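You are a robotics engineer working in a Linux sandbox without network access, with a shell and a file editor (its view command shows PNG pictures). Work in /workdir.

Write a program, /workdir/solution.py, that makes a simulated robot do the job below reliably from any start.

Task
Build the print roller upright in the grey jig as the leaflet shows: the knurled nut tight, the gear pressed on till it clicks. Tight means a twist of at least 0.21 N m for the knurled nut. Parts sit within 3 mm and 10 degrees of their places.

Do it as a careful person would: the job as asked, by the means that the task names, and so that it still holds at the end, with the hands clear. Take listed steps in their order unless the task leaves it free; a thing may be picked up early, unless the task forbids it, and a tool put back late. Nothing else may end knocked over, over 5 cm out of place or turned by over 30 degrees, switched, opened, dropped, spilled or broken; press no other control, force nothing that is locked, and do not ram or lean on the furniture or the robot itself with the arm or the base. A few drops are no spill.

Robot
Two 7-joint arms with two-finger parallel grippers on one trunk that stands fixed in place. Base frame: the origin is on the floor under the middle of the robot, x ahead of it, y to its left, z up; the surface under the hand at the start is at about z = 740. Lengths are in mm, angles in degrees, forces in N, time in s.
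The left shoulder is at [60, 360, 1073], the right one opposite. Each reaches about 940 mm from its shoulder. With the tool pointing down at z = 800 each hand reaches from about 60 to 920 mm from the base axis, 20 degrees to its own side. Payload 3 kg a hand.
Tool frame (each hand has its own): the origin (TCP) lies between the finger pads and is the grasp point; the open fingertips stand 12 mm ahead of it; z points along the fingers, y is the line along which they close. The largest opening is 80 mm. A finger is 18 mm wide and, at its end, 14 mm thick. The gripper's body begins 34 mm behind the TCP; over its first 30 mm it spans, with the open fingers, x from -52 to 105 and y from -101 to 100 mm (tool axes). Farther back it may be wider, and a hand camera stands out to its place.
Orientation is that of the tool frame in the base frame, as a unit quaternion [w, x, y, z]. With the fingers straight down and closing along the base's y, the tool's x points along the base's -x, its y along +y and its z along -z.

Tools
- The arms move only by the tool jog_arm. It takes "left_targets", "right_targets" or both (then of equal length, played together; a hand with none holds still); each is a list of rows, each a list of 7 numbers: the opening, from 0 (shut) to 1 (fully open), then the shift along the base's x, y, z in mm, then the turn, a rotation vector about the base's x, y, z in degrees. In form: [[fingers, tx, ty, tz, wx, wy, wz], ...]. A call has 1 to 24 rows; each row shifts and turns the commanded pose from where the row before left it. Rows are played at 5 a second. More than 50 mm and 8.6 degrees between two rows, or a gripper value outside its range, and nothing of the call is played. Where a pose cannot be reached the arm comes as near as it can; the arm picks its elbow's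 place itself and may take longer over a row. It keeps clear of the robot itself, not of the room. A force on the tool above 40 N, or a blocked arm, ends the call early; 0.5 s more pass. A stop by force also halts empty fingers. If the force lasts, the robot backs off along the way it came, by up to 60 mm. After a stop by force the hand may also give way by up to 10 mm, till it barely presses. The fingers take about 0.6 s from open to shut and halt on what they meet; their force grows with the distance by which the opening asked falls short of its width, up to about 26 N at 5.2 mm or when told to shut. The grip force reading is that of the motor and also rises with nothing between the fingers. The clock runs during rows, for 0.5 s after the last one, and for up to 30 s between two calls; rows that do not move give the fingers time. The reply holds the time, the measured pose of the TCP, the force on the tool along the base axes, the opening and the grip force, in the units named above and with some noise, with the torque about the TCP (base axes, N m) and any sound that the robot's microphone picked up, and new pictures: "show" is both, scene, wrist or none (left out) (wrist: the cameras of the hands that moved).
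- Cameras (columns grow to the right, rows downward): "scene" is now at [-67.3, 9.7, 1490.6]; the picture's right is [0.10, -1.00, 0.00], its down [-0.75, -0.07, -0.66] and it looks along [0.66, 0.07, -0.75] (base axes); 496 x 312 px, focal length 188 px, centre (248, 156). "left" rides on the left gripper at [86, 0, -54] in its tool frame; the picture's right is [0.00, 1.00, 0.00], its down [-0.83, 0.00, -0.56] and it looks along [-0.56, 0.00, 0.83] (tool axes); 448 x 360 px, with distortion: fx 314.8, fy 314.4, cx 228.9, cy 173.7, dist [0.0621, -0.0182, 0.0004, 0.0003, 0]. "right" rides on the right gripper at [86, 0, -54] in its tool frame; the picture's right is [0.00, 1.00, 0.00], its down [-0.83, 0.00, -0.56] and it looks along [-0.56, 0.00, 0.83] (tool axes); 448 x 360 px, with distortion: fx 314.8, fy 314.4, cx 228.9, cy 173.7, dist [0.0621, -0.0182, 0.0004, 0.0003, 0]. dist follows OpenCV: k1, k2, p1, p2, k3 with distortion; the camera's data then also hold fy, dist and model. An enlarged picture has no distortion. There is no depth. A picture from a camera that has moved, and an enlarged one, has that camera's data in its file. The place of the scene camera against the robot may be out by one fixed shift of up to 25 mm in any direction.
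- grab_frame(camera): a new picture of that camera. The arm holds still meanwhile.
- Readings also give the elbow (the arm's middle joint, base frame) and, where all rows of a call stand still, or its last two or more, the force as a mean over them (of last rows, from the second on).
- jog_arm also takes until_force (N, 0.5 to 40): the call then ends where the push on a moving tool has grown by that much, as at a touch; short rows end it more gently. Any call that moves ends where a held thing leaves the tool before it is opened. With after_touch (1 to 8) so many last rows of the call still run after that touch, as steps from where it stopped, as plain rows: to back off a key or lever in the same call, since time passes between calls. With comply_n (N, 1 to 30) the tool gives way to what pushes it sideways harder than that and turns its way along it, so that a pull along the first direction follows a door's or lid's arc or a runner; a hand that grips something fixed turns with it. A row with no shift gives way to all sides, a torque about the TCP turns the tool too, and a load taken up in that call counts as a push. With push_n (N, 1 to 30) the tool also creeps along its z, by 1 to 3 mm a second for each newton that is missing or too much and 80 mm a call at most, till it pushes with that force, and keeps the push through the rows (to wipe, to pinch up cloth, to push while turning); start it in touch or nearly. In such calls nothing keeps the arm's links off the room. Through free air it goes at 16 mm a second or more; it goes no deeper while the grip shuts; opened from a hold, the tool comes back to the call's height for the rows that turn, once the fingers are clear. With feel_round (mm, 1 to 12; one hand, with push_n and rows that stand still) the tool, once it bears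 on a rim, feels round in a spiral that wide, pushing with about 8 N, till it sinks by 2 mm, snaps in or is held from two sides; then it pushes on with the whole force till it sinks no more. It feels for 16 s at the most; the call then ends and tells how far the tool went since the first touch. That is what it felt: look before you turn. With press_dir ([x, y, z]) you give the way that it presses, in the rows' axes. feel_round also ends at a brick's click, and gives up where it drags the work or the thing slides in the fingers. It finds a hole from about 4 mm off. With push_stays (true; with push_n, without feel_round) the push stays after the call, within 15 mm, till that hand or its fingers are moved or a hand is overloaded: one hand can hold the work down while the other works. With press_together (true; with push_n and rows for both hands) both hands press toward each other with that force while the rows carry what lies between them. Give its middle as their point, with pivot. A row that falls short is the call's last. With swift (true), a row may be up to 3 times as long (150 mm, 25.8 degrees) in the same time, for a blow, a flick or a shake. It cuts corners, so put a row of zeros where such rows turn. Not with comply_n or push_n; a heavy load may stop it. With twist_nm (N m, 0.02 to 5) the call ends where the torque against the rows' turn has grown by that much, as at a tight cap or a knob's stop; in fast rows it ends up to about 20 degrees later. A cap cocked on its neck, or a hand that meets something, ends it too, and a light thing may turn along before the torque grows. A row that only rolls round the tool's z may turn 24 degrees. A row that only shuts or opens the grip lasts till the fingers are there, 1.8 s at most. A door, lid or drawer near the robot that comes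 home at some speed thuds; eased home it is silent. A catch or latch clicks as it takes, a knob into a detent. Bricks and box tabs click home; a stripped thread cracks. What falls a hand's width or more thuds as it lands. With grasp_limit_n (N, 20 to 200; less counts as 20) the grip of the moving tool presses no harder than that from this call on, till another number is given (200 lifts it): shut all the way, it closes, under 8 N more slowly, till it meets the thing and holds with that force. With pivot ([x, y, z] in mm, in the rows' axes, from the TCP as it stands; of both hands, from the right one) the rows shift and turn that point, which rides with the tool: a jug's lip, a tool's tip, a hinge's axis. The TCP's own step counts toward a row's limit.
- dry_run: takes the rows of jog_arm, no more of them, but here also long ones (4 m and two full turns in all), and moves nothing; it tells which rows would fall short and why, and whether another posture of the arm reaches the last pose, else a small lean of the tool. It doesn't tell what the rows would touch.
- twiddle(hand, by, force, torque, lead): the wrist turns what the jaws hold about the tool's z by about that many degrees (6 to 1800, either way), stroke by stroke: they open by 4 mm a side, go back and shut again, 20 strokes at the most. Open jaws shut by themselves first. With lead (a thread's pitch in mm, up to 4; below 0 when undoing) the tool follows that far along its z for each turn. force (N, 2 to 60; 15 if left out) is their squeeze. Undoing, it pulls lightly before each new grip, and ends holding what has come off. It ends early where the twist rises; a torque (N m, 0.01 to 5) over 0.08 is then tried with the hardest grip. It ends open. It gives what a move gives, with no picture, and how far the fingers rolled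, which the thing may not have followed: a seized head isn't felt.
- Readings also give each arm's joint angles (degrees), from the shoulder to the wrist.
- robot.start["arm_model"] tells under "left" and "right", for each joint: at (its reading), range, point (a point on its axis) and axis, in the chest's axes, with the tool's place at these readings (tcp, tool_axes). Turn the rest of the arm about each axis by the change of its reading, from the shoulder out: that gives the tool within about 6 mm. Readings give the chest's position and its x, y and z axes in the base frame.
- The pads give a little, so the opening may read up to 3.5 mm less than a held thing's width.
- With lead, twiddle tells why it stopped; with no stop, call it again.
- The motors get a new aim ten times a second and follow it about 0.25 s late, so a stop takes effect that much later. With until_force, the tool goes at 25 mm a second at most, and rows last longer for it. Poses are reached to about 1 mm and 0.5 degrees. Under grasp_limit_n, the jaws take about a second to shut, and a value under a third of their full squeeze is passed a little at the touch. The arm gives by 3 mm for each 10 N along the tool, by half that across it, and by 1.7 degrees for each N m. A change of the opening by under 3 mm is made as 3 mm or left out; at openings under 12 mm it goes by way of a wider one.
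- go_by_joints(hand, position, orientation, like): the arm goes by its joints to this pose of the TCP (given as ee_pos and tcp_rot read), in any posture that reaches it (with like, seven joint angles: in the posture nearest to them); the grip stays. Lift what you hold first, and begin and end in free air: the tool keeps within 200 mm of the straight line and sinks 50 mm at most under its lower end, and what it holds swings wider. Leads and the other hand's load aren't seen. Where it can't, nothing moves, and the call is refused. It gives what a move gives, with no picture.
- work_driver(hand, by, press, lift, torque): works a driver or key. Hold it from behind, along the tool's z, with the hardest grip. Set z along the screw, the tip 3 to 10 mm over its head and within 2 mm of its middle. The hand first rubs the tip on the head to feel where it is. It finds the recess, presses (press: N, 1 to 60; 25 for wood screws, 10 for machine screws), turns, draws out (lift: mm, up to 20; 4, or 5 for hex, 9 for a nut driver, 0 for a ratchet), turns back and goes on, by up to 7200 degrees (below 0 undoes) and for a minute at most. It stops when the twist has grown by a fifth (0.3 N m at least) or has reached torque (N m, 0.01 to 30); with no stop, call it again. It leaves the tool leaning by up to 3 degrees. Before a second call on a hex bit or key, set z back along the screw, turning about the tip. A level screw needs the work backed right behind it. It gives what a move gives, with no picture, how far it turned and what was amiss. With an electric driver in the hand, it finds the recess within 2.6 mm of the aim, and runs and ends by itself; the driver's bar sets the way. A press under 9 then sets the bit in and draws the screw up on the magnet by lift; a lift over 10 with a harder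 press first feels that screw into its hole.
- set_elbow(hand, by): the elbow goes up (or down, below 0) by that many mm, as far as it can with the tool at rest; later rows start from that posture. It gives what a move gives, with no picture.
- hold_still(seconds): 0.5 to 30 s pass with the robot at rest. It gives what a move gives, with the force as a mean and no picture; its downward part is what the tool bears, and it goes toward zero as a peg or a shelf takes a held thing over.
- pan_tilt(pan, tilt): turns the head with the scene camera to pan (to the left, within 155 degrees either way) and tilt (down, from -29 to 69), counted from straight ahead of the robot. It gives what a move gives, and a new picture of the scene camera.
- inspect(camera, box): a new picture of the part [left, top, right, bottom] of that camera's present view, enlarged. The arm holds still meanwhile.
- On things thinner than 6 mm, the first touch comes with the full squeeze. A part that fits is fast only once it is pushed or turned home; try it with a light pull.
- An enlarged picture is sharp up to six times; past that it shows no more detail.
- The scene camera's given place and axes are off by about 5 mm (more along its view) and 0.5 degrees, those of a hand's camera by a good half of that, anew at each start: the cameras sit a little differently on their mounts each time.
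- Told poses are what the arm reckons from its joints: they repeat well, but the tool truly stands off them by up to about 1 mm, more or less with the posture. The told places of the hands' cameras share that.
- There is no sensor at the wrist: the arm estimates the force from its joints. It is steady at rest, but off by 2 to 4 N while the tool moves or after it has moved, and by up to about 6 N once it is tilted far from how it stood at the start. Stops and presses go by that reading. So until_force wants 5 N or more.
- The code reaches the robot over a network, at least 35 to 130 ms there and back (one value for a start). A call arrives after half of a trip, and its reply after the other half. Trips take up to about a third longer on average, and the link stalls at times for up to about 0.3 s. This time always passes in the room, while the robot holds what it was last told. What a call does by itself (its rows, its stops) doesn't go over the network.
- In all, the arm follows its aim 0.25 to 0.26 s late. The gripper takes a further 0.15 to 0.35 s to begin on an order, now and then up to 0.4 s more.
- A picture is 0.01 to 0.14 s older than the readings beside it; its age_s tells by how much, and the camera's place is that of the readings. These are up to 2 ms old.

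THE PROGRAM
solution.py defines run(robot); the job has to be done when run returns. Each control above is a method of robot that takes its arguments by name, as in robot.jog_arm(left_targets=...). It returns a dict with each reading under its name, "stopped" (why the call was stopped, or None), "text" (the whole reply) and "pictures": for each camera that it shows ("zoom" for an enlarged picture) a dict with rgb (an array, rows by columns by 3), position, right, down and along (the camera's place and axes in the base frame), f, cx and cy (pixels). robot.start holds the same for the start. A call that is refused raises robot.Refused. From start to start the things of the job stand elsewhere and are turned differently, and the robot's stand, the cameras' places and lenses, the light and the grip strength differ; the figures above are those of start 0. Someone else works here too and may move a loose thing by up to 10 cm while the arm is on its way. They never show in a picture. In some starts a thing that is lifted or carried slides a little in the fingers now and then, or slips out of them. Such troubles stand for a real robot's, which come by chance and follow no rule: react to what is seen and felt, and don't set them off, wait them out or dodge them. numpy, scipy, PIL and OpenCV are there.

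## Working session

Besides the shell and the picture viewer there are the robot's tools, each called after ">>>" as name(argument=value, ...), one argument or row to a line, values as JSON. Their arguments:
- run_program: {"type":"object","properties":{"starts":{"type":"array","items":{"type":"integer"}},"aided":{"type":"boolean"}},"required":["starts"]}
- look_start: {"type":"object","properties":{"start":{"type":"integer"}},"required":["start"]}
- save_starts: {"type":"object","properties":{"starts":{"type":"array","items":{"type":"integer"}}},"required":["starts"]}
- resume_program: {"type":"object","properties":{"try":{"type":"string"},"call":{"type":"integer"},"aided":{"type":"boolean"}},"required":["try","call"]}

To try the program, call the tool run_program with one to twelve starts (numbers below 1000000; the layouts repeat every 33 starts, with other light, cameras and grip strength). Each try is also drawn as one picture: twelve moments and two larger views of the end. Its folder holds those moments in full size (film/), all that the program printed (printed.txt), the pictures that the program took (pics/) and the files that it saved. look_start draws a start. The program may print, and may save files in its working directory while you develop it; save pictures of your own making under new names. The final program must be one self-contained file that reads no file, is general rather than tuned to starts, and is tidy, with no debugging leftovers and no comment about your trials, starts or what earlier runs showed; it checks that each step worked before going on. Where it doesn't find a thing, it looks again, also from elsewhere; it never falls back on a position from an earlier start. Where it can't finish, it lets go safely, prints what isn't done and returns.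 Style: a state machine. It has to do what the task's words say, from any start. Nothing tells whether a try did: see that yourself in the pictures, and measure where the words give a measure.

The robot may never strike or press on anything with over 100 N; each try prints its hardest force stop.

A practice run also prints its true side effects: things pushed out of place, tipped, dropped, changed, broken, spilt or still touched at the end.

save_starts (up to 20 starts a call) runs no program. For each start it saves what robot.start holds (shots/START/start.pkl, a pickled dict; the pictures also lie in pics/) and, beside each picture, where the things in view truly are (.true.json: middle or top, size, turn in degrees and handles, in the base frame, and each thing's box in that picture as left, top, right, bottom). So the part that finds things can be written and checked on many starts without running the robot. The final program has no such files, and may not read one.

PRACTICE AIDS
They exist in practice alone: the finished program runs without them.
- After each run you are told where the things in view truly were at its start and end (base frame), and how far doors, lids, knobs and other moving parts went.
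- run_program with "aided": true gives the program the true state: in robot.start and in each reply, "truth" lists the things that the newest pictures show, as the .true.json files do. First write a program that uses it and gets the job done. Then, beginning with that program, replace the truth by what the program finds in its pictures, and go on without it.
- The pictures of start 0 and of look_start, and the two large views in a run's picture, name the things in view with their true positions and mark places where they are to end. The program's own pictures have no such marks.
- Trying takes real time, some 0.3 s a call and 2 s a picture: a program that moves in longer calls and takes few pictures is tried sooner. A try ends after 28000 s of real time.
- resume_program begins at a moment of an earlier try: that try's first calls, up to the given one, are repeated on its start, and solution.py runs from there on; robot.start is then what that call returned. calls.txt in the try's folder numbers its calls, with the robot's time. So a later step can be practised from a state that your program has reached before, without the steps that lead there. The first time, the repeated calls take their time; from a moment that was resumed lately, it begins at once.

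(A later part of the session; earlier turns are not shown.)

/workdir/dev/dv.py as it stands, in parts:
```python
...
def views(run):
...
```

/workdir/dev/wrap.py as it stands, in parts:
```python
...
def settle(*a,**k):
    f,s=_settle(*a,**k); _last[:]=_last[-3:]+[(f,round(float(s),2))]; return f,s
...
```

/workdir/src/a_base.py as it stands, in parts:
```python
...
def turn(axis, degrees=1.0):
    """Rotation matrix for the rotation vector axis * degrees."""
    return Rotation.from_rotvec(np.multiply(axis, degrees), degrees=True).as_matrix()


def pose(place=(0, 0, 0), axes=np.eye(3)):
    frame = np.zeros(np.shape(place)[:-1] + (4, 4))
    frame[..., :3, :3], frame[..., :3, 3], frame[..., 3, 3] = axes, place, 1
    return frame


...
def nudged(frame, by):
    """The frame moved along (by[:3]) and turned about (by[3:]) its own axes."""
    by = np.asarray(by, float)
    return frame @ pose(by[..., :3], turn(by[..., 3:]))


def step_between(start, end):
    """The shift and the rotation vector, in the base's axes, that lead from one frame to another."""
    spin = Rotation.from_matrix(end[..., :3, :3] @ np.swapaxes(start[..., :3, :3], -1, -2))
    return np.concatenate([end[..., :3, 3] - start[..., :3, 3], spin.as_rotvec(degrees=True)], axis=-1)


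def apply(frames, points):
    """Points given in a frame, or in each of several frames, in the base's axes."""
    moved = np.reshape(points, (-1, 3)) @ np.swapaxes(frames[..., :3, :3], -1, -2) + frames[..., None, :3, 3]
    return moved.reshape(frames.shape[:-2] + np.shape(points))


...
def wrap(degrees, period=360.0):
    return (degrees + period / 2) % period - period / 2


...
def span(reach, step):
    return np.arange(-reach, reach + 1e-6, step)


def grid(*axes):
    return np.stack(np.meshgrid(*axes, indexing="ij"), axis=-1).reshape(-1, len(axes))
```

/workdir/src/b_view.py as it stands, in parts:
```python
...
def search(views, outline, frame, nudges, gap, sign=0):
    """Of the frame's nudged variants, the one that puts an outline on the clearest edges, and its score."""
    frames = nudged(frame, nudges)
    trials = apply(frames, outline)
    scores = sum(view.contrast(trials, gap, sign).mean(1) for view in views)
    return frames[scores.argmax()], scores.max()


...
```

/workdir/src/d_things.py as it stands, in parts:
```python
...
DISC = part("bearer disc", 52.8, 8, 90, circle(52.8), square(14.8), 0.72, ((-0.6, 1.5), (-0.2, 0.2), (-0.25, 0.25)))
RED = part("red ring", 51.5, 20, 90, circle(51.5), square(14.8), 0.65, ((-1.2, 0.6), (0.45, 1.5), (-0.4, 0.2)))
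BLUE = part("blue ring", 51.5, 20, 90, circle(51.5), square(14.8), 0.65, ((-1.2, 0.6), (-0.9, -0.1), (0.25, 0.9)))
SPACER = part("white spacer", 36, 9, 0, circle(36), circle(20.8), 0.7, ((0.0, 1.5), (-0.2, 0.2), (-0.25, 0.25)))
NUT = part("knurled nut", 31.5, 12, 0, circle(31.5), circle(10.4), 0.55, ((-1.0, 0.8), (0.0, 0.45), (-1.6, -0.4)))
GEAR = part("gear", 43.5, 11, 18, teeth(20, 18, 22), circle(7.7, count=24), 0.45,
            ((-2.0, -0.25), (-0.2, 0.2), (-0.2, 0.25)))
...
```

View /workdir/dev/a.png

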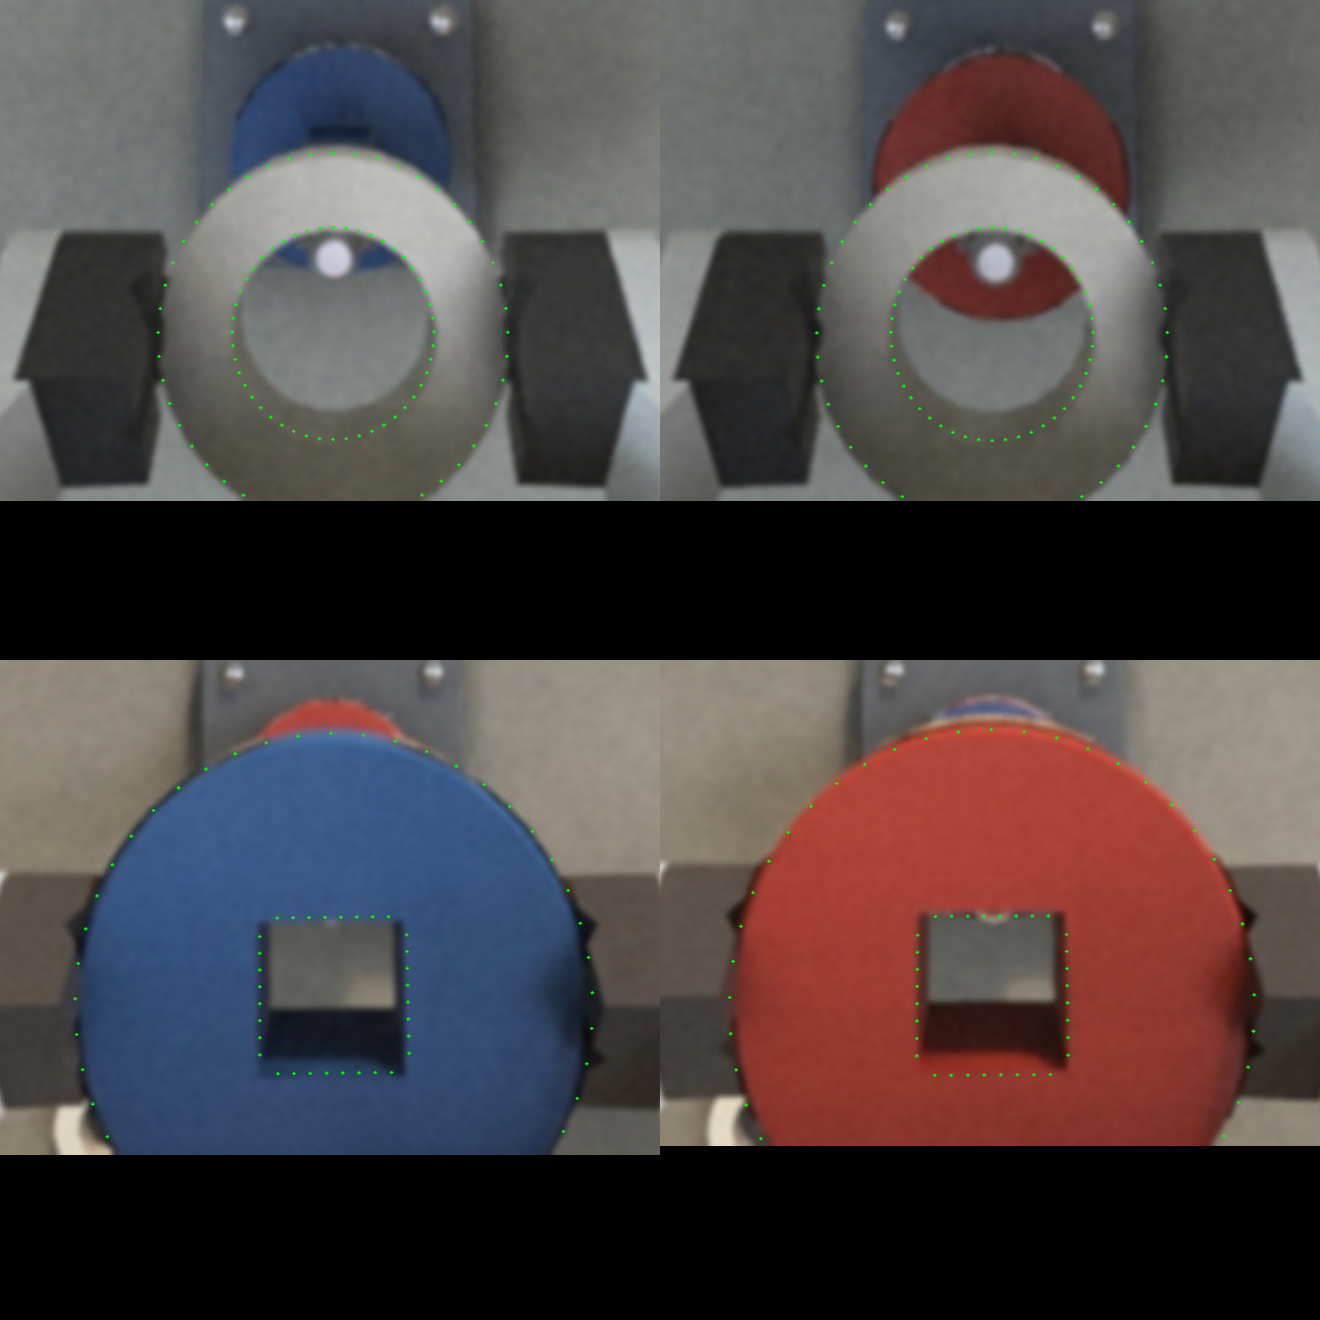

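```bash
cd /workdir/dev && cat > ds.py <<'EOF'
# dataset of in-hand views
from dv import *
import re
NM={'bearer':DISC,'red print':RED,'blue print':BLUE,'white sp':SPACER,'knurled':NUT,'black dr':GEAR}
def loads(runs):
    out=[]
    for d in sum((sorted(glob.glob(f'/workdir/runs/{a}_start*')) for a in runs),[]):
        run=d.split('/')[-1]; V={v.n:v for v in views(run)}; g=None
        for l in open(d+'/log.txt'):
            if m:=re.search(r'  grip [\d.]+ \[(.*?)\]',l): g=np.array(m.group(1).split(),float)
            if m:=re.search(r'  load \w+ [\d.]+ \[(.*?)\] \[(.*?)\] az(\S+) .*true (\[.*?\])',l):
                v=V[int(l.split()[0])]; c=eval(m.group(4)); t=[t for t in v.truth if t['centre']==c][0]; k=[k for n,k in NM.items() if t['name'].startswith(n)][0]
                az=float(m.group(3)); yaw=az+wrap(t['yaw']-az,90) if k.period==90 else az
                out.append(dict(run=run,v=v,k=k,t=t,frame=pose(np.array(c)+[0,0,k.height/2],turn(Z,yaw)),slid=None if g is None else np.array(m.group(1).split(),float)-g)); g=None
    return out
if __name__=='__main__':
    D=loads(['030','036','037']); print(len(D))
    for d in D:
        if d['slid'] is not None and norm(d['slid'])>2.5: print(d['run'],d['v'].n,d['k'].name,d['slid'],d['t']['tilt'])
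EOF
OMP_NUM_THREADS=1 python ds.py; grep -h "spindle T" ../runs/03[67]*/log.txt | cut -c1-200
```

```text
200
030_start24 107 white spacer [-2.  -0.1  2.2] 0
030_start24 143 blue ring [ 2.5 -0.3 -1.6] 0
036_start2 170 blue ring [ 2.1  0.  -1.4] 0
036_start2 271 blue ring [ 2.4  0.  -1.6] 0
036_start8 148 blue ring [ 1.8  1.1 -1.4] 1
037_start0 112 red ring [-4.4 -0.6  4. ] 1
037_start0 288 blue ring [-2.1 -0.   3.5] 1
037_start23 159 white spacer [-1.8  0.3  2.9] 0
037_start23 278 white spacer [-1.3 -0.4  2.8] 0
037_start24 235 blue ring [ 2.3 -0.5 -1. ] 0
86 214s   spindle True [0.82, 0.84] [ 0.2 -0.   0.2] [-2.1 -0.5 -0.7] [812.5 284.1 877.6] az-172.7 up[-57.3   0.2  -0.2] true [813.0, 284.0, 880.0] yaw 0.0 tilt 0
75 171s   spindle True [0.97, 0.66] [-1.7 -0.   0.2] [ 0.1 -0.2 -0.3] [713.9 136.  878.2] az15.6 up[-57.3   0.1   0.2] true [713.0, 134.0, 880.0] yaw 0.0 tilt 0
84 184s   spindle True [0.94, 0.66] [-1.4 -0.   0.6] [-0.9 -0.2 -0.1] [716.3 135.2 878.7] az160.1 up[-57.3  -0.1  -0.2] true [715.0, 134.0, 880.0] yaw 0.0 tilt 0
85 201s   spindle True [0.86, 0.76] [-0.2  0.  -0.7] [ 0.1 -0.4 -0.3] [763.9 135.4 879.7] az-31.7 up[-57.3   0.1   0.4] true [764.0, 135.0, 881.0] yaw 0.0 tilt 1
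59 141s   spindle True [0.99, 0.87] [-1.5 -0.   4.2] [-1.8  0.2  2.6] [766.3 136.  877.6] az155.7 up[-57.3  -0.2  -0.1] true [765.0, 136.0, 879.0] yaw 1.0 tilt 0
70 171s   spindle True [0.93, 0.85] [ 0.2 -0.   2.3] [-3.1 -0.   0.6] [763.8 134.6 877.7] az136.7 up[-57.3  -0.1  -0. ] true [764.0, 135.0, 879.0] yaw 0.0 tilt 0
87 211s   spindle True [0.99, 0.79] [-2.   0.   0.2] [-1.6  0.2  2.5] [764.2 135.4 877.9] az3.8 up[-57.3  -0.1   0.3] true [764.0, 135.0, 879.0] yaw 0.0 tilt 0
56 124s   spindle True [0.95, 0.83] [ 0.1 -0.   1.9] [-3.5 -0.7 -0.7] [712.7 183.7 876.9] az-145.3 up[-57.3  -0.1  -0.3] true [712.0, 184.0, 880.0] yaw 0.0 tilt 0
59 136s   spindle True [0.94, 0.84] [-0.1 -0.   1.3] [-2.4 -0.9 -0.9] [762.1 285.  876.7] az20.0 up[-57.3  -0.3   0.2] true [762.0, 284.0, 879.0] yaw 0.0 tilt 0
87 204s   spindle True [0.9, 0.74] [ 0.2 -0.  -0.4] [-1.1 -0.2 -0.4] [712.9 134.6 878.9] az26.9 up[-57.3   0.4   0.4] true [712.0, 135.0, 880.0] yaw 0.0 tilt 1
90 224s   spindle True [0.8, 0.76] [-0.5 -0.   1.8] [-7.4 -0.2 -1.8] [760.8 235.5 873.2] az-178.2 up[-57.2  -0.2  -3.8] true [761.0, 234.0, 876.0] yaw 0.0 tilt 4
70 173s   spindle True [0.99, 0.83] [1.1 0.  0. ] [-1.4 -0.  -0.6] [762.2 136.  878.6] az-155.5 up[-57.3  -0.7  -0.3] true [762.0, 135.0, 880.0] yaw 1.0 tilt 0
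86 229s   spindle True [0.88, 0.88] [ 0.8 -0.   3.2] [-4.6 -0.6  1.9] [713.3 183.5 876.5] az-163.6 up[-57.3   0.2  -0.2] true [714.0, 183.0, 880.0] yaw 0.0 tilt 0
```

```bash
cd /workdir/dev && cat > t6.py <<'EOF'
from ds import *
D=loads(['030','036','037'])
def edges(kind,frame,view,crease):
    eye, top = apply(inv(frame), view.place), kind.outline
    bottom = top - kind.height * Z
    sg=np.where(norm(top[:,0],axis=1)>12,1,-1)
    walls = sg*(np.cross(top[:, 1] - top[:, 0], Z) * (eye - top[:, 0])).sum(1) > 0
    return np.concatenate([top[~walls | crease], bottom[walls]])
def old(view,kind,frame):
    for nudges in (grid(span(9, 1), span(1, 1), span(9, 1), 0, span(12, 3), 0),grid(span(1, 0.5), span(1, 0.5), span(1, 1), 0, 0, span(8, 1) if kind.period else 0)):
        frame, _ = search([view], kind.outline, frame, nudges, 0.8)
    return settle([view], kind.outline, frame, (3, 1, 3, 1, 3, 3 * bool(kind.period)), (1.2, 0.7, 0.5))
def new(crease,tilts,sp):
    def f(view,kind,frame):
        for nudges in (grid(span(9, 1), span(1, 1), span(9, 1), 0, tilts, 0),grid(span(1, 0.5), span(1, 0.5), span(1, 1), 0, 0, span(8, 1) if kind.period else 0)):
            frame, _ = search([view], edges(kind,frame,view,crease), frame, nudges, 0.8)
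        return settle([view], edges(kind,frame,view,crease), frame, (3, 1, 3, 0.5, sp, 3 * bool(kind.period)), (1.2, 0.7, 0.5))
    return f
M={'old':old,'s0_3':new(False,0,3),'c0_3':new(True,0,3),'s4_3':new(False,(-4,0,4),3),'c4_3':new(True,(-4,0,4),3),'s0_1.5':new(False,0,1.5)}
for name in sys.argv[1:]:
    rng=np.random.default_rng(0); R={}; T=[]
    for d in D:
        k=d['k']; f0=nudged(d['frame'],rng.uniform(-1,1,6)*[5,0.5,4,0.5,4,2])
        f,sh=M[name](d['v'],k,f0); e=step_between(np.eye(4),inv(d['frame'])@f); e[:3]=(inv(d['frame'])@f@pose(-Z*k.height/2))[:3,3]+Z*k.height/2
        if d['t']['tilt']<2: R.setdefault(k.name,[]).append([*e,sh])
        else: T.append((d['t']['tilt'],int(e[4]),round(float(sh),1)))
    print(name,T)
    for k,r in R.items():
        r=np.array(r); print('  ',k[:5],len(r),'mean',r.mean(0).round(1),'sd',r.std(0)[:6].round(1),'max',abs(r).max(0)[:6].round(1),'minshare',r[:,6].min().round(2))
EOF
(OMP_NUM_THREADS=1 python t6.py old s0_3 c0_3 > o0.txt & OMP_NUM_THREADS=1 python t6.py s4_3 c4_3 s0_1.5 > o1.txt; wait); cat o0.txt o1.txt
```

```text
old [(11, 2, 0.5), (8, 8, 0.8), (12, 12, 0.9), (14, 14, 0.9), (13, 9, 0.9), (13, -3, 0.6), (13, -4, 0.5), (15, 4, 0.7), (11, 0, 0.6), (11, 0, 0.6), (11, 0, 0.7), (12, 0, 0.6), (11, 0, 0.7), (12, 1, 0.6), (10, 8, 0.6)]
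   beare 29 mean [ 0.   0.1  0.4 -0.   0.4 -0.   0.9] sd [0.7 0.5 0.7 0.7 1.2 0.4] max [1.5 1.3 1.9 1.9 2.9 0.9] minshare 0.81
   red r 36 mean [ 0.2  0.   0.5  0.3  0.4 -0.1  0.9] sd [0.8 0.7 0.6 1.2 1.  0.6] max [1.7 1.7 1.6 3.  4.4 2.2] minshare 0.69
   white 55 mean [ 0.2  0.  -0.1 -0.  -0.7  0.   0.9] sd [0.8 0.4 0.9 0.4 4.  1.1] max [ 1.9  1.1  3.4  1.  18.   2. ] minshare 0.54
   blue  35 mean [ 0.5  0.   0.6  0.2 -0.3 -0.1  0.9] sd [1.  0.5 0.9 1.4 2.9 0.5] max [ 3.6  1.1  2.3  3.6 12.5  1.1] minshare 0.69
   knurl 16 mean [-0.7 -0.2 -0.6 -0.1  0.6 -0.1  1. ] sd [0.9 0.4 0.6 0.3 0.6 1.4] max [2.2 1.  1.8 0.7 2.3 1.9] minshare 0.9
   gear 14 mean [ 0.8 -0.2  0.5 -0.  -0.1  0.   0.9] sd [0.7 0.6 0.6 0.2 0.2 0. ] max [1.8 1.5 1.3 0.4 0.4 0. ] minshare 0.84
s0_3 [(11, 3, 0.7), (8, 8, 0.9), (12, 3, 0.7), (14, 4, 0.7), (13, 1, 0.8), (13, -1, 0.6), (13, 5, 0.7), (15, 5, 0.8), (11, 1, 0.8), (11, 1, 0.8), (11, 1, 0.8), (12, 2, 0.8), (11, 2, 0.8), (12, 13, 1.0), (10, 11, 1.0)]
   beare 29 mean [ 0.   0.2  0.4 -0.3  0.3 -0.   0.9] sd [0.7 0.5 0.8 1.  0.4 0.7] max [1.4 1.4 2.5 2.7 1.2 1.6] minshare 0.7
   red r 36 mean [ 0.2 -0.   0.7 -0.1  0.2  0.1  0.8] sd [0.8 0.6 1.  0.4 1.1 0.5] max [2.3 1.3 4.  1.9 4.9 2.4] minshare 0.6
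   white 55 mean [-0.1  0.   0.1 -0.   0.7 -0.   0.9] sd [0.7 0.4 1.8 0.3 0.3 1.1] max [1.9 1.  9.  0.7 2.  2. ] minshare 0.71
   blue  35 mean [ 0.2  0.   0.7 -0.2  0.1 -0.   0.8] sd [0.8 0.5 1.1 0.8 1.3 0.5] max [2.3 0.9 3.9 2.  4.8 1.2] minshare 0.66
   knurl 16 mean [-0.1 -0.2 -0.3 -0.1  0.2 -0.1  0.9] sd [0.9 0.4 0.7 0.3 0.6 1.3] max [1.6 1.  1.5 0.8 1.4 1.9] minshare 0.81
   gear 14 mean [ 0.1 -0.2  0.1 -0.   0.1 -0.   0.7] sd [0.6 0.6 0.6 0.2 0.3 0.1] max [1.1 1.4 1.1 0.3 0.9 0.2] minshare 0.68
c0_3 [(11, 6, 0.6), (8, 8, 0.9), (12, 5, 0.7), (14, 1, 0.7), (13, 3, 0.6), (13, -3, 0.5), (13, 6, 0.6), (15, 5, 0.6), (11, 2, 0.6), (11, 2, 0.6), (11, 1, 0.6), (12, 2, 0.5), (11, 2, 0.7), (12, 12, 0.9), (10, 10, 0.9)]
   beare 29 mean [ 0.   0.1  0.4  0.1  0.5 -0.1  0.9] sd [0.7 0.5 0.6 0.9 0.4 0.5] max [1.3 1.4 1.8 1.8 1.5 1.5] minshare 0.77
   red r 36 mean [ 0.2 -0.   0.5 -0.1  0.3  0.1  0.9] sd [0.8 0.6 0.6 0.3 0.5 0.4] max [1.8 1.3 1.7 1.1 1.5 0.9] minshare 0.72
   white 55 mean [-0.   0.   0.  -0.   0.6 -0.   0.9] sd [0.7 0.4 0.6 0.3 0.3 1.1] max [1.8 1.  1.4 0.7 1.8 2. ] minshare 0.83
   blue  35 mean [ 0.2  0.   0.4 -0.1  0.5 -0.   0.8] sd [0.8 0.5 0.8 0.4 0.7 0.4] max [1.6 1.  1.7 1.4 3.9 1.2] minshare 0.69
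   knurl 16 mean [-0.  -0.2 -0.1 -0.1  0.1 -0.1  0.9] sd [0.8 0.4 0.6 0.3 0.4 1.3] max [1.9 1.  1.2 0.7 0.9 1.9] minshare 0.83
   gear 14 mean [ 0.2 -0.2  0.1 -0.   0.2  0.   0.8] sd [0.7 0.6 0.6 0.2 0.3 0.1] max [1.3 1.4 1.1 0.4 0.9 0.3] minshare 0.72
s4_3 [(11, 7, 0.8), (8, 8, 0.9), (12, 3, 0.7), (14, 8, 0.8), (13, 1, 0.8), (13, 2, 0.7), (13, 10, 0.8), (15, 5, 0.8), (11, 1, 0.8), (11, 1, 0.8), (11, 1, 0.8), (12, 2, 0.8), (11, 1, 0.8), (12, 13, 1.0), (10, 11, 1.0)]
   beare 29 mean [ 0.   0.2  0.5 -0.4  0.7 -0.1  0.9] sd [0.7 0.5 1.1 0.9 2.6 0.6] max [ 1.4  1.4  4.6  2.7 14.1  1.5] minshare 0.7
   red r 36 mean [ 0.2 -0.   0.7 -0.1  0.3  0.1  0.8] sd [0.8 0.6 0.9 0.5 1.  0.5] max [2.3 1.3 4.  1.9 4.9 2.4] minshare 0.6
   white 55 mean [-0.1  0.   0.5 -0.   1.1 -0.   0.9] sd [0.8 0.4 2.6 0.3 2.2 1.1] max [ 2.8  1.   9.   0.7 10.4  2. ] minshare 0.68
   blue  35 mean [ 0.3 -0.   0.7  0.   0.4 -0.1  0.8] sd [0.8 0.5 1.1 1.  0.9 0.5] max [2.3 1.1 3.9 2.  4.8 1.2] minshare 0.65
   knurl 16 mean [-0.1 -0.2 -0.3 -0.1  0.2 -0.1  0.9] sd [0.9 0.4 0.7 0.3 0.6 1.3] max [1.7 1.  1.5 0.8 1.4 1.9] minshare 0.81
   gear 14 mean [ 0.1 -0.2  0.1  0.   0.1 -0.   0.7] sd [0.6 0.6 0.6 0.2 0.3 0.1] max [1.1 1.4 1.1 0.3 0.9 0.2] minshare 0.68
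c4_3 [(11, 7, 0.6), (8, 8, 0.9), (12, 9, 0.7), (14, 8, 0.7), (13, 7, 0.8), (13, 3, 0.5), (13, 13, 0.9), (15, 5, 0.6), (11, 11, 0.9), (11, 11, 0.9), (11, 11, 0.9), (12, 12, 0.9), (11, 12, 0.9), (12, 12, 0.9), (10, 10, 0.9)]
   beare 29 mean [ 0.   0.1  0.4  0.2  0.5 -0.1  0.9] sd [0.7 0.5 0.7 1.  0.4 0.5] max [1.5 1.4 2.2 1.8 1.5 1.5] minshare 0.77
   red r 36 mean [ 0.2 -0.   0.6 -0.1  0.5  0.   0.9] sd [0.8 0.6 0.6 0.3 0.6 0.5] max [1.8 1.3 1.7 1.4 2.9 1.8] minshare 0.7
   white 55 mean [-0.   0.  -0.  -0.   0.6 -0.   0.9] sd [0.7 0.4 0.6 0.3 0.3 1.1] max [1.8 1.  1.5 0.7 1.8 2. ] minshare 0.83
   blue  35 mean [ 0.2 -0.   0.4 -0.1  0.6 -0.1  0.8] sd [0.7 0.5 0.8 0.5 0.9 0.4] max [1.6 1.  1.7 1.6 3.9 0.9] minshare 0.57
   knurl 16 mean [-0.  -0.2 -0.1 -0.1  0.1 -0.1  0.9] sd [0.8 0.4 0.6 0.3 0.4 1.3] max [1.9 1.  1.2 0.7 0.9 1.9] minshare 0.82
   gear 14 mean [ 0.2 -0.2  0.1 -0.   0.2  0.   0.8] sd [0.7 0.6 0.6 0.2 0.3 0.1] max [1.3 1.4 1.1 0.4 0.9 0.3] minshare 0.72
s0_1.5 [(11, 3, 0.7), (8, 8, 0.9), (12, 3, 0.7), (14, 4, 0.7), (13, 1, 0.8), (13, -2, 0.6), (13, 5, 0.7), (15, 5, 0.8), (11, 1, 0.8), (11, 1, 0.8), (11, 1, 0.8), (12, 2, 0.8), (11, 2, 0.8), (12, 13, 1.0), (10, 11, 1.0)]
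   beare 29 mean [ 0.   0.2  0.4 -0.3  0.3 -0.1  0.9] sd [0.7 0.5 0.8 1.  0.5 0.7] max [1.4 1.4 2.5 2.6 1.2 1.7] minshare 0.72
   red r 36 mean [ 0.3 -0.   0.7 -0.   0.2  0.1  0.8] sd [0.8 0.6 1.  0.4 1.1 0.5] max [2.3 1.3 4.  1.8 4.9 2.5] minshare 0.6
   white 55 mean [-0.1  0.   0.1 -0.   0.7 -0.   0.9] sd [0.7 0.4 1.8 0.3 0.3 1.1] max [1.9 1.1 9.  0.7 2.  2. ] minshare 0.73
   blue  35 mean [ 0.2  0.   0.7 -0.1  0.1 -0.   0.8] sd [0.8 0.5 1.1 0.8 1.3 0.5] max [2.3 0.9 3.9 2.  4.8 1.4] minshare 0.66
   knurl 16 mean [-0.1 -0.2 -0.3 -0.1  0.2 -0.1  0.9] sd [0.8 0.4 0.6 0.3 0.5 1.3] max [1.5 1.  1.4 0.8 1.2 1.9] minshare 0.81
   gear 14 mean [ 0.1 -0.2  0.1 -0.   0.1 -0.   0.7] sd [0.6 0.6 0.6 0.2 0.3 0.1] max [1.1 1.4 1.1 0.3 0.8 0.2] minshare 0.68
```

```bash
cd /workdir && ls && wc -l src/*.py && cat mk.sh && cat src/a_base.py src/b_view.py src/c_find.py
```

```text
dev
mk.sh
pics
runs
shots
solution.py
src
start0
   74 src/a_base.py
  157 src/b_view.py
   14 src/c_find.py
  212 src/d_things.py
  103 src/e_body.py
  180 src/f_arm.py
  487 src/g_job.py
 1227 total
#!/bin/bash
cd /workdir; cat src/*.py > solution.py; [ "$1" = final ] || cat dev/wrap.py >> solution.py; python -c "import ast;ast.parse(open('solution.py').read())"; wc -l solution.py
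"""Builds the print roller upright in its jig: spindle, discs, rings and spacers, knurled nut, drive gear."""
import itertools
from dataclasses import dataclass
from functools import cache

import cv2
import numpy as np
from numpy.linalg import inv, norm
from scipy.optimize import least_squares
from scipy.spatial.transform import Rotation

TABLE = 740.0
X, Y, Z = np.eye(3)


# ---------------------------------------------------------------- geometry (mm and degrees; frames are 4 x 4)

def turn(axis, degrees=1.0):
    """Rotation matrix for the rotation vector axis * degrees."""
    return Rotation.from_rotvec(np.multiply(axis, degrees), degrees=True).as_matrix()


def pose(place=(0, 0, 0), axes=np.eye(3)):
    frame = np.zeros(np.shape(place)[:-1] + (4, 4))
    frame[..., :3, :3], frame[..., :3, 3], frame[..., 3, 3] = axes, place, 1
    return frame


def shifted(frame, by):
    """The frame moved along the base's axes."""
    return pose(by) @ frame


def yawed(frame, degrees):
    """The frame turned about the vertical through its origin."""
    return pose(frame[:3, 3], turn(Z, degrees) @ frame[:3, :3])


def nudged(frame, by):
    """The frame moved along (by[:3]) and turned about (by[3:]) its own axes."""
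    by = np.asarray(by, float)
    return frame @ pose(by[..., :3], turn(by[..., 3:]))


def step_between(start, end):
    """The shift and the rotation vector, in the base's axes, that lead from one frame to another."""
    spin = Rotation.from_matrix(end[..., :3, :3] @ np.swapaxes(start[..., :3, :3], -1, -2))
    return np.concatenate([end[..., :3, 3] - start[..., :3, 3], spin.as_rotvec(degrees=True)], axis=-1)


def apply(frames, points):
    """Points given in a frame, or in each of several frames, in the base's axes."""
    moved = np.reshape(points, (-1, 3)) @ np.swapaxes(frames[..., :3, :3], -1, -2) + frames[..., None, :3, 3]
    return moved.reshape(frames.shape[:-2] + np.shape(points))


def unit(vectors):
    return vectors / np.maximum(norm(vectors, axis=-1, keepdims=True), 1e-9)


def wrap(degrees, period=360.0):
    return (degrees + period / 2) % period - period / 2


def heading(vector):
    return np.degrees(np.arctan2(vector[1], vector[0]))


def span(reach, step):
    return np.arange(-reach, reach + 1e-6, step)


def grid(*axes):
    return np.stack(np.meshgrid(*axes, indexing="ij"), axis=-1).reshape(-1, len(axes))


# ---------------------------------------------------------------- outlines and their fit to pictures
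# An outline is an array (n, 2, 3) of short edge pieces: a point, and a second one just along the edge.

def line(start, end, count=10):
    start, end = np.array(start, float), np.array(end, float)
    points = start + np.linspace(0.12, 0.88, count)[:, None] * (end - start)
    return np.stack([points, points + 0.1 * unit(end - start)], axis=1)


def polygon(corners, count=10):
    return np.concatenate([line(a, b, count) for a, b in zip(corners, np.roll(corners, -1, axis=0))])


def square(side, height=0.0, count=8):
    return polygon([(x * side / 2, y * side / 2, height) for x, y in ((1, -1), (1, 1), (-1, 1), (-1, -1))], count)


def circle(diameter, height=0.0, count=48):
    angles = np.linspace(0, 2 * np.pi, count, endpoint=False)[:, None] + [0, 0.002]
    return np.stack([diameter / 2 * np.cos(angles), diameter / 2 * np.sin(angles), 0 * angles + height], axis=-1)


class View:
    """A picture and the frame of its camera (x to the right, y down, z along the view)."""

    def __init__(self, picture, camera, fingers_hide=True):
        self.fingers_hide = fingers_hide
        self.image = cv2.GaussianBlur(np.asarray(picture["rgb"], np.float32), (0, 0), 0.8)
        self.size = np.array(self.image.shape[1::-1])
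        self.axes, self.place = camera[:3, :3].T, camera[:3, 3]
        self.focal = np.array([picture["f"], picture.get("fy") or picture["f"]])
        self.centre = np.array([picture["cx"], picture["cy"]]) - 0.5
        self.radial = np.zeros(2) if picture.get("dist") is None else picture["dist"][:2]

    def depth(self, points):
        return np.maximum((points - self.place) @ self.axes[2], 1.0)

    def project(self, points):
        flat = (points - self.place) @ self.axes[:2].T / self.depth(points)[..., None]
        spread = np.minimum((flat ** 2).sum(-1, keepdims=True), 1.5)
        return flat * (1 + self.radial[0] * spread + self.radial[1] * spread ** 2) * self.focal + self.centre

    def holds(self, pixels):
        """Whether pixels lie in the picture, and not in its lower corners, which the open fingers cover."""
        sight = (pixels - self.centre) / self.focal
        covered = (abs(sight[..., 0]) > 0.36) & (sight[..., 1] > 0.27) & self.fingers_hide
        return ((pixels > 2) & (pixels < self.size - 3)).all(-1) & ~covered

    def shows(self, points):
        return self.holds(self.project(points))

    def sample(self, pixels):
        places = pixels.astype(np.float32).reshape(len(pixels), -1, 2)
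        colours = cv2.remap(self.image, places, None, cv2.INTER_CUBIC, borderMode=cv2.BORDER_REPLICATE)
        return colours.reshape(*pixels.shape[:-1], 3).clip(0)

    def colour(self, points):
        return np.median(self.sample(self.project(points)), axis=0)

    def at_height(self, point, height):
        """Where the line of sight through a point has the given height."""
        return self.place + (point - self.place) * (height - self.place[2]) / (point[2] - self.place[2])

    def crossings(self, outline):
        """Pixels of an outline, the directions across it (to its right) and the pixels per mm there."""
        pixels = self.project(outline)
        along = unit(pixels[..., 1, :] - pixels[..., 0, :])
        return pixels[..., 0, :], along[..., ::-1] * [-1, 1], self.focal[0] / self.depth(outline[..., 0, :])

    def contrast(self, outline, gap, sign=0):
        """How clearly (up to 1) the colour changes over `gap` mm to each side of an outline's pieces."""
        pixels, across, scale = self.crossings(outline)
        step = across * (gap * scale)[..., None]
        left, right = self.sample(pixels - step), self.sample(pixels + step)
        clarity = np.tanh(6 * colour_step(right - left, sign) / (40 + (left + right).mean(-1)))
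        return clarity * self.holds(pixels)

    def nearest_edges(self, outline, reach, sign):
        """For each piece the best edge within `reach` mm: its pixel, its normal per mm, and a weight."""
        pixels, across, scale = self.crossings(outline)
        reach = max(reach * np.median(scale), 2.0)
        offsets = np.arange(-np.ceil(reach) - 1, np.ceil(reach) + 1.1, 0.5)
        rays = pixels[:, None] + across[:, None] * offsets[:, None]
        profile = sum(self.sample(rays + side * across[:, None, ::-1] * [1, -1]) for side in (-1.5, 0, 1.5)) / 3
        slope = colour_step(profile[:, 2:] - profile[:, :-2], sign).clip(0)
        before, here, after, offsets = slope[:, :-2], slope[:, 1:-1], slope[:, 2:], offsets[2:-2]
        merit = (here >= before) * (here >= after) * np.sqrt(here) * np.exp(-(offsets / reach) ** 2)
        best = np.arange(len(pixels)), merit.argmax(1)
        bend = (before - 2 * here + after)[best] - 1e-6
        offset = offsets[best[1]] + 0.25 * ((before - after)[best] / bend).clip(-1, 1)
        weight = (here[best] / 5).clip(0, 1) * (merit[best] > 0) * self.holds(pixels)
        return pixels + across * offset[:, None], across / scale[:, None], weight


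def colour_step(change, sign):
    """Size of a change in colour; with a sign, only the change in brightness in that sense."""
    return sign * change.mean(-1) if sign else np.sqrt((change ** 2).mean(-1))


def search(views, outline, frame, nudges, gap, sign=0):
    """Of the frame's nudged variants, the one that puts an outline on the clearest edges, and its score."""
    frames = nudged(frame, nudges)
    trials = apply(frames, outline)
    scores = sum(view.contrast(trials, gap, sign).mean(1) for view in views)
    return frames[scores.argmax()], scores.max()


def settle(views, outline, frame, spread, reaches=(2, 1.2, 0.7, 0.5), sign=0):
    """Nudges a frame, each way by about its `spread` at most, until an outline lies on edges in the views.

    Returns the frame and the share of the outline's visible pieces that lie on an edge."""
    nudge = np.zeros(6)
    for reach in reaches:
        placed = apply(nudged(frame, nudge * spread), outline)
        edges = [view.nearest_edges(placed, reach, sign) for view in views]
        weights = np.concatenate([weight for _, _, weight in edges])

        def misses(trial):
            points = apply(nudged(frame, trial * spread), outline[:, 0])
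            return np.concatenate([((view.project(points) - pixels) * normals).sum(1)
                                   for view, (pixels, normals, _) in zip(views, edges)])

        nudge = least_squares(lambda trial: np.r_[misses(trial) * weights * 5 / reach, trial],
                              nudge, loss="cauchy", max_nfev=12).x
    pixel = np.concatenate([view.depth(placed[:, 0]) / view.focal[0] for view in views])
    shown = sum(view.shows(placed[:, 0]).sum() for view in views)
    on_edge = (abs(misses(nudge)) < 0.25 + 0.5 * pixel) & (weights > 0.3)
    return nudged(frame, nudge * spread), on_edge.sum() / max(shown, len(outline) / 2)


class TopView:
    """The directions of the edges in a picture, laid out flat on the table at one cell per mm."""

    def __init__(self, view, reach=360):
        self.view = view
        self.corner = view.at_height(view.place + view.axes[2], TABLE) - [reach, reach, 0]
        cells = np.arange(2 * reach)
        points = (self.corner + grid(cells, cells, [0])).reshape(2 * reach, 2 * reach, 3)
        shade = cv2.GaussianBlur(np.log(view.sample(view.project(points)) + 25), (0, 0), 1.5)
        slope = cv2.Sobel(shade, -1, 0, 1) + 1j * cv2.Sobel(shade, -1, 1, 0)
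        strongest = cv2.dilate((abs(slope) ** 2).sum(-1), np.ones((5, 5)))
        edges = (slope ** 2).sum(-1) / (strongest + 0.04) * view.shows(points)
        self.edges = np.float32(edges.real), np.float32(edges.imag)

    def matches(self, outline, least):
        """Scores (up to 1) and shifts along the table with which a level outline lies on edges."""
        eye, height = self.view.place, outline[0, 0, 2]
        cells = np.rint(outline[:, 0, :2] * (eye[2] - TABLE) / (eye[2] - height)).astype(int)
        half = abs(cells).max()
        stencil = np.zeros((2 * half + 1,) * 2, np.complex64)
        np.add.at(stencil, tuple(cells.T + half), -(unit(outline[:, 1] - outline[:, 0]) @ [1, 1j, 0]) ** 2)
        score = sum(cv2.filter2D(edges, -1, part / len(cells), borderType=cv2.BORDER_CONSTANT)
                    for edges, part in zip(self.edges, (stencil.real, stencil.imag)))
        peaks = np.argwhere((score > least) & (score == cv2.dilate(score, np.ones((25, 25)))))
        return [(score[x, y], self.view.at_height(self.corner + [x, y, 0], height) * [1, 1, 0]) for x, y in peaks]


CAMERA_MOUNT = pose((86, 0, -54), turn(Y, -34.2) @ turn(Z, 90))


def true_mount(picture):
    """Where a hand camera really sits on its tool, from the seams of the open fingers' pads in its picture."""
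    view = View(picture, CAMERA_MOUNT, fingers_hide=False)
    seam = np.concatenate([line((8.8, 49.4, -5.6), (8.8, 49.4, 10)), line((-8.8, 48.1, -5.6), (8.8, 48.1, -5.6))])
    seams = np.concatenate([seam, seam[:, ::-1] * [1, -1, 1]])
    seams = apply(inv(CAMERA_MOUNT), seams)
    seen, _ = search([view], seams, CAMERA_MOUNT, grid(span(7, 1), span(7, 1), span(10, 2), 0, 0, 0), 1.0, sign=1)
    seen, share = settle([view], seams, seen, (5, 5, 5, 0, 0, 0), (1.5, 1, 0.5), sign=1)
    return CAMERA_MOUNT @ inv(seen) @ CAMERA_MOUNT if share > 0.6 else None
```

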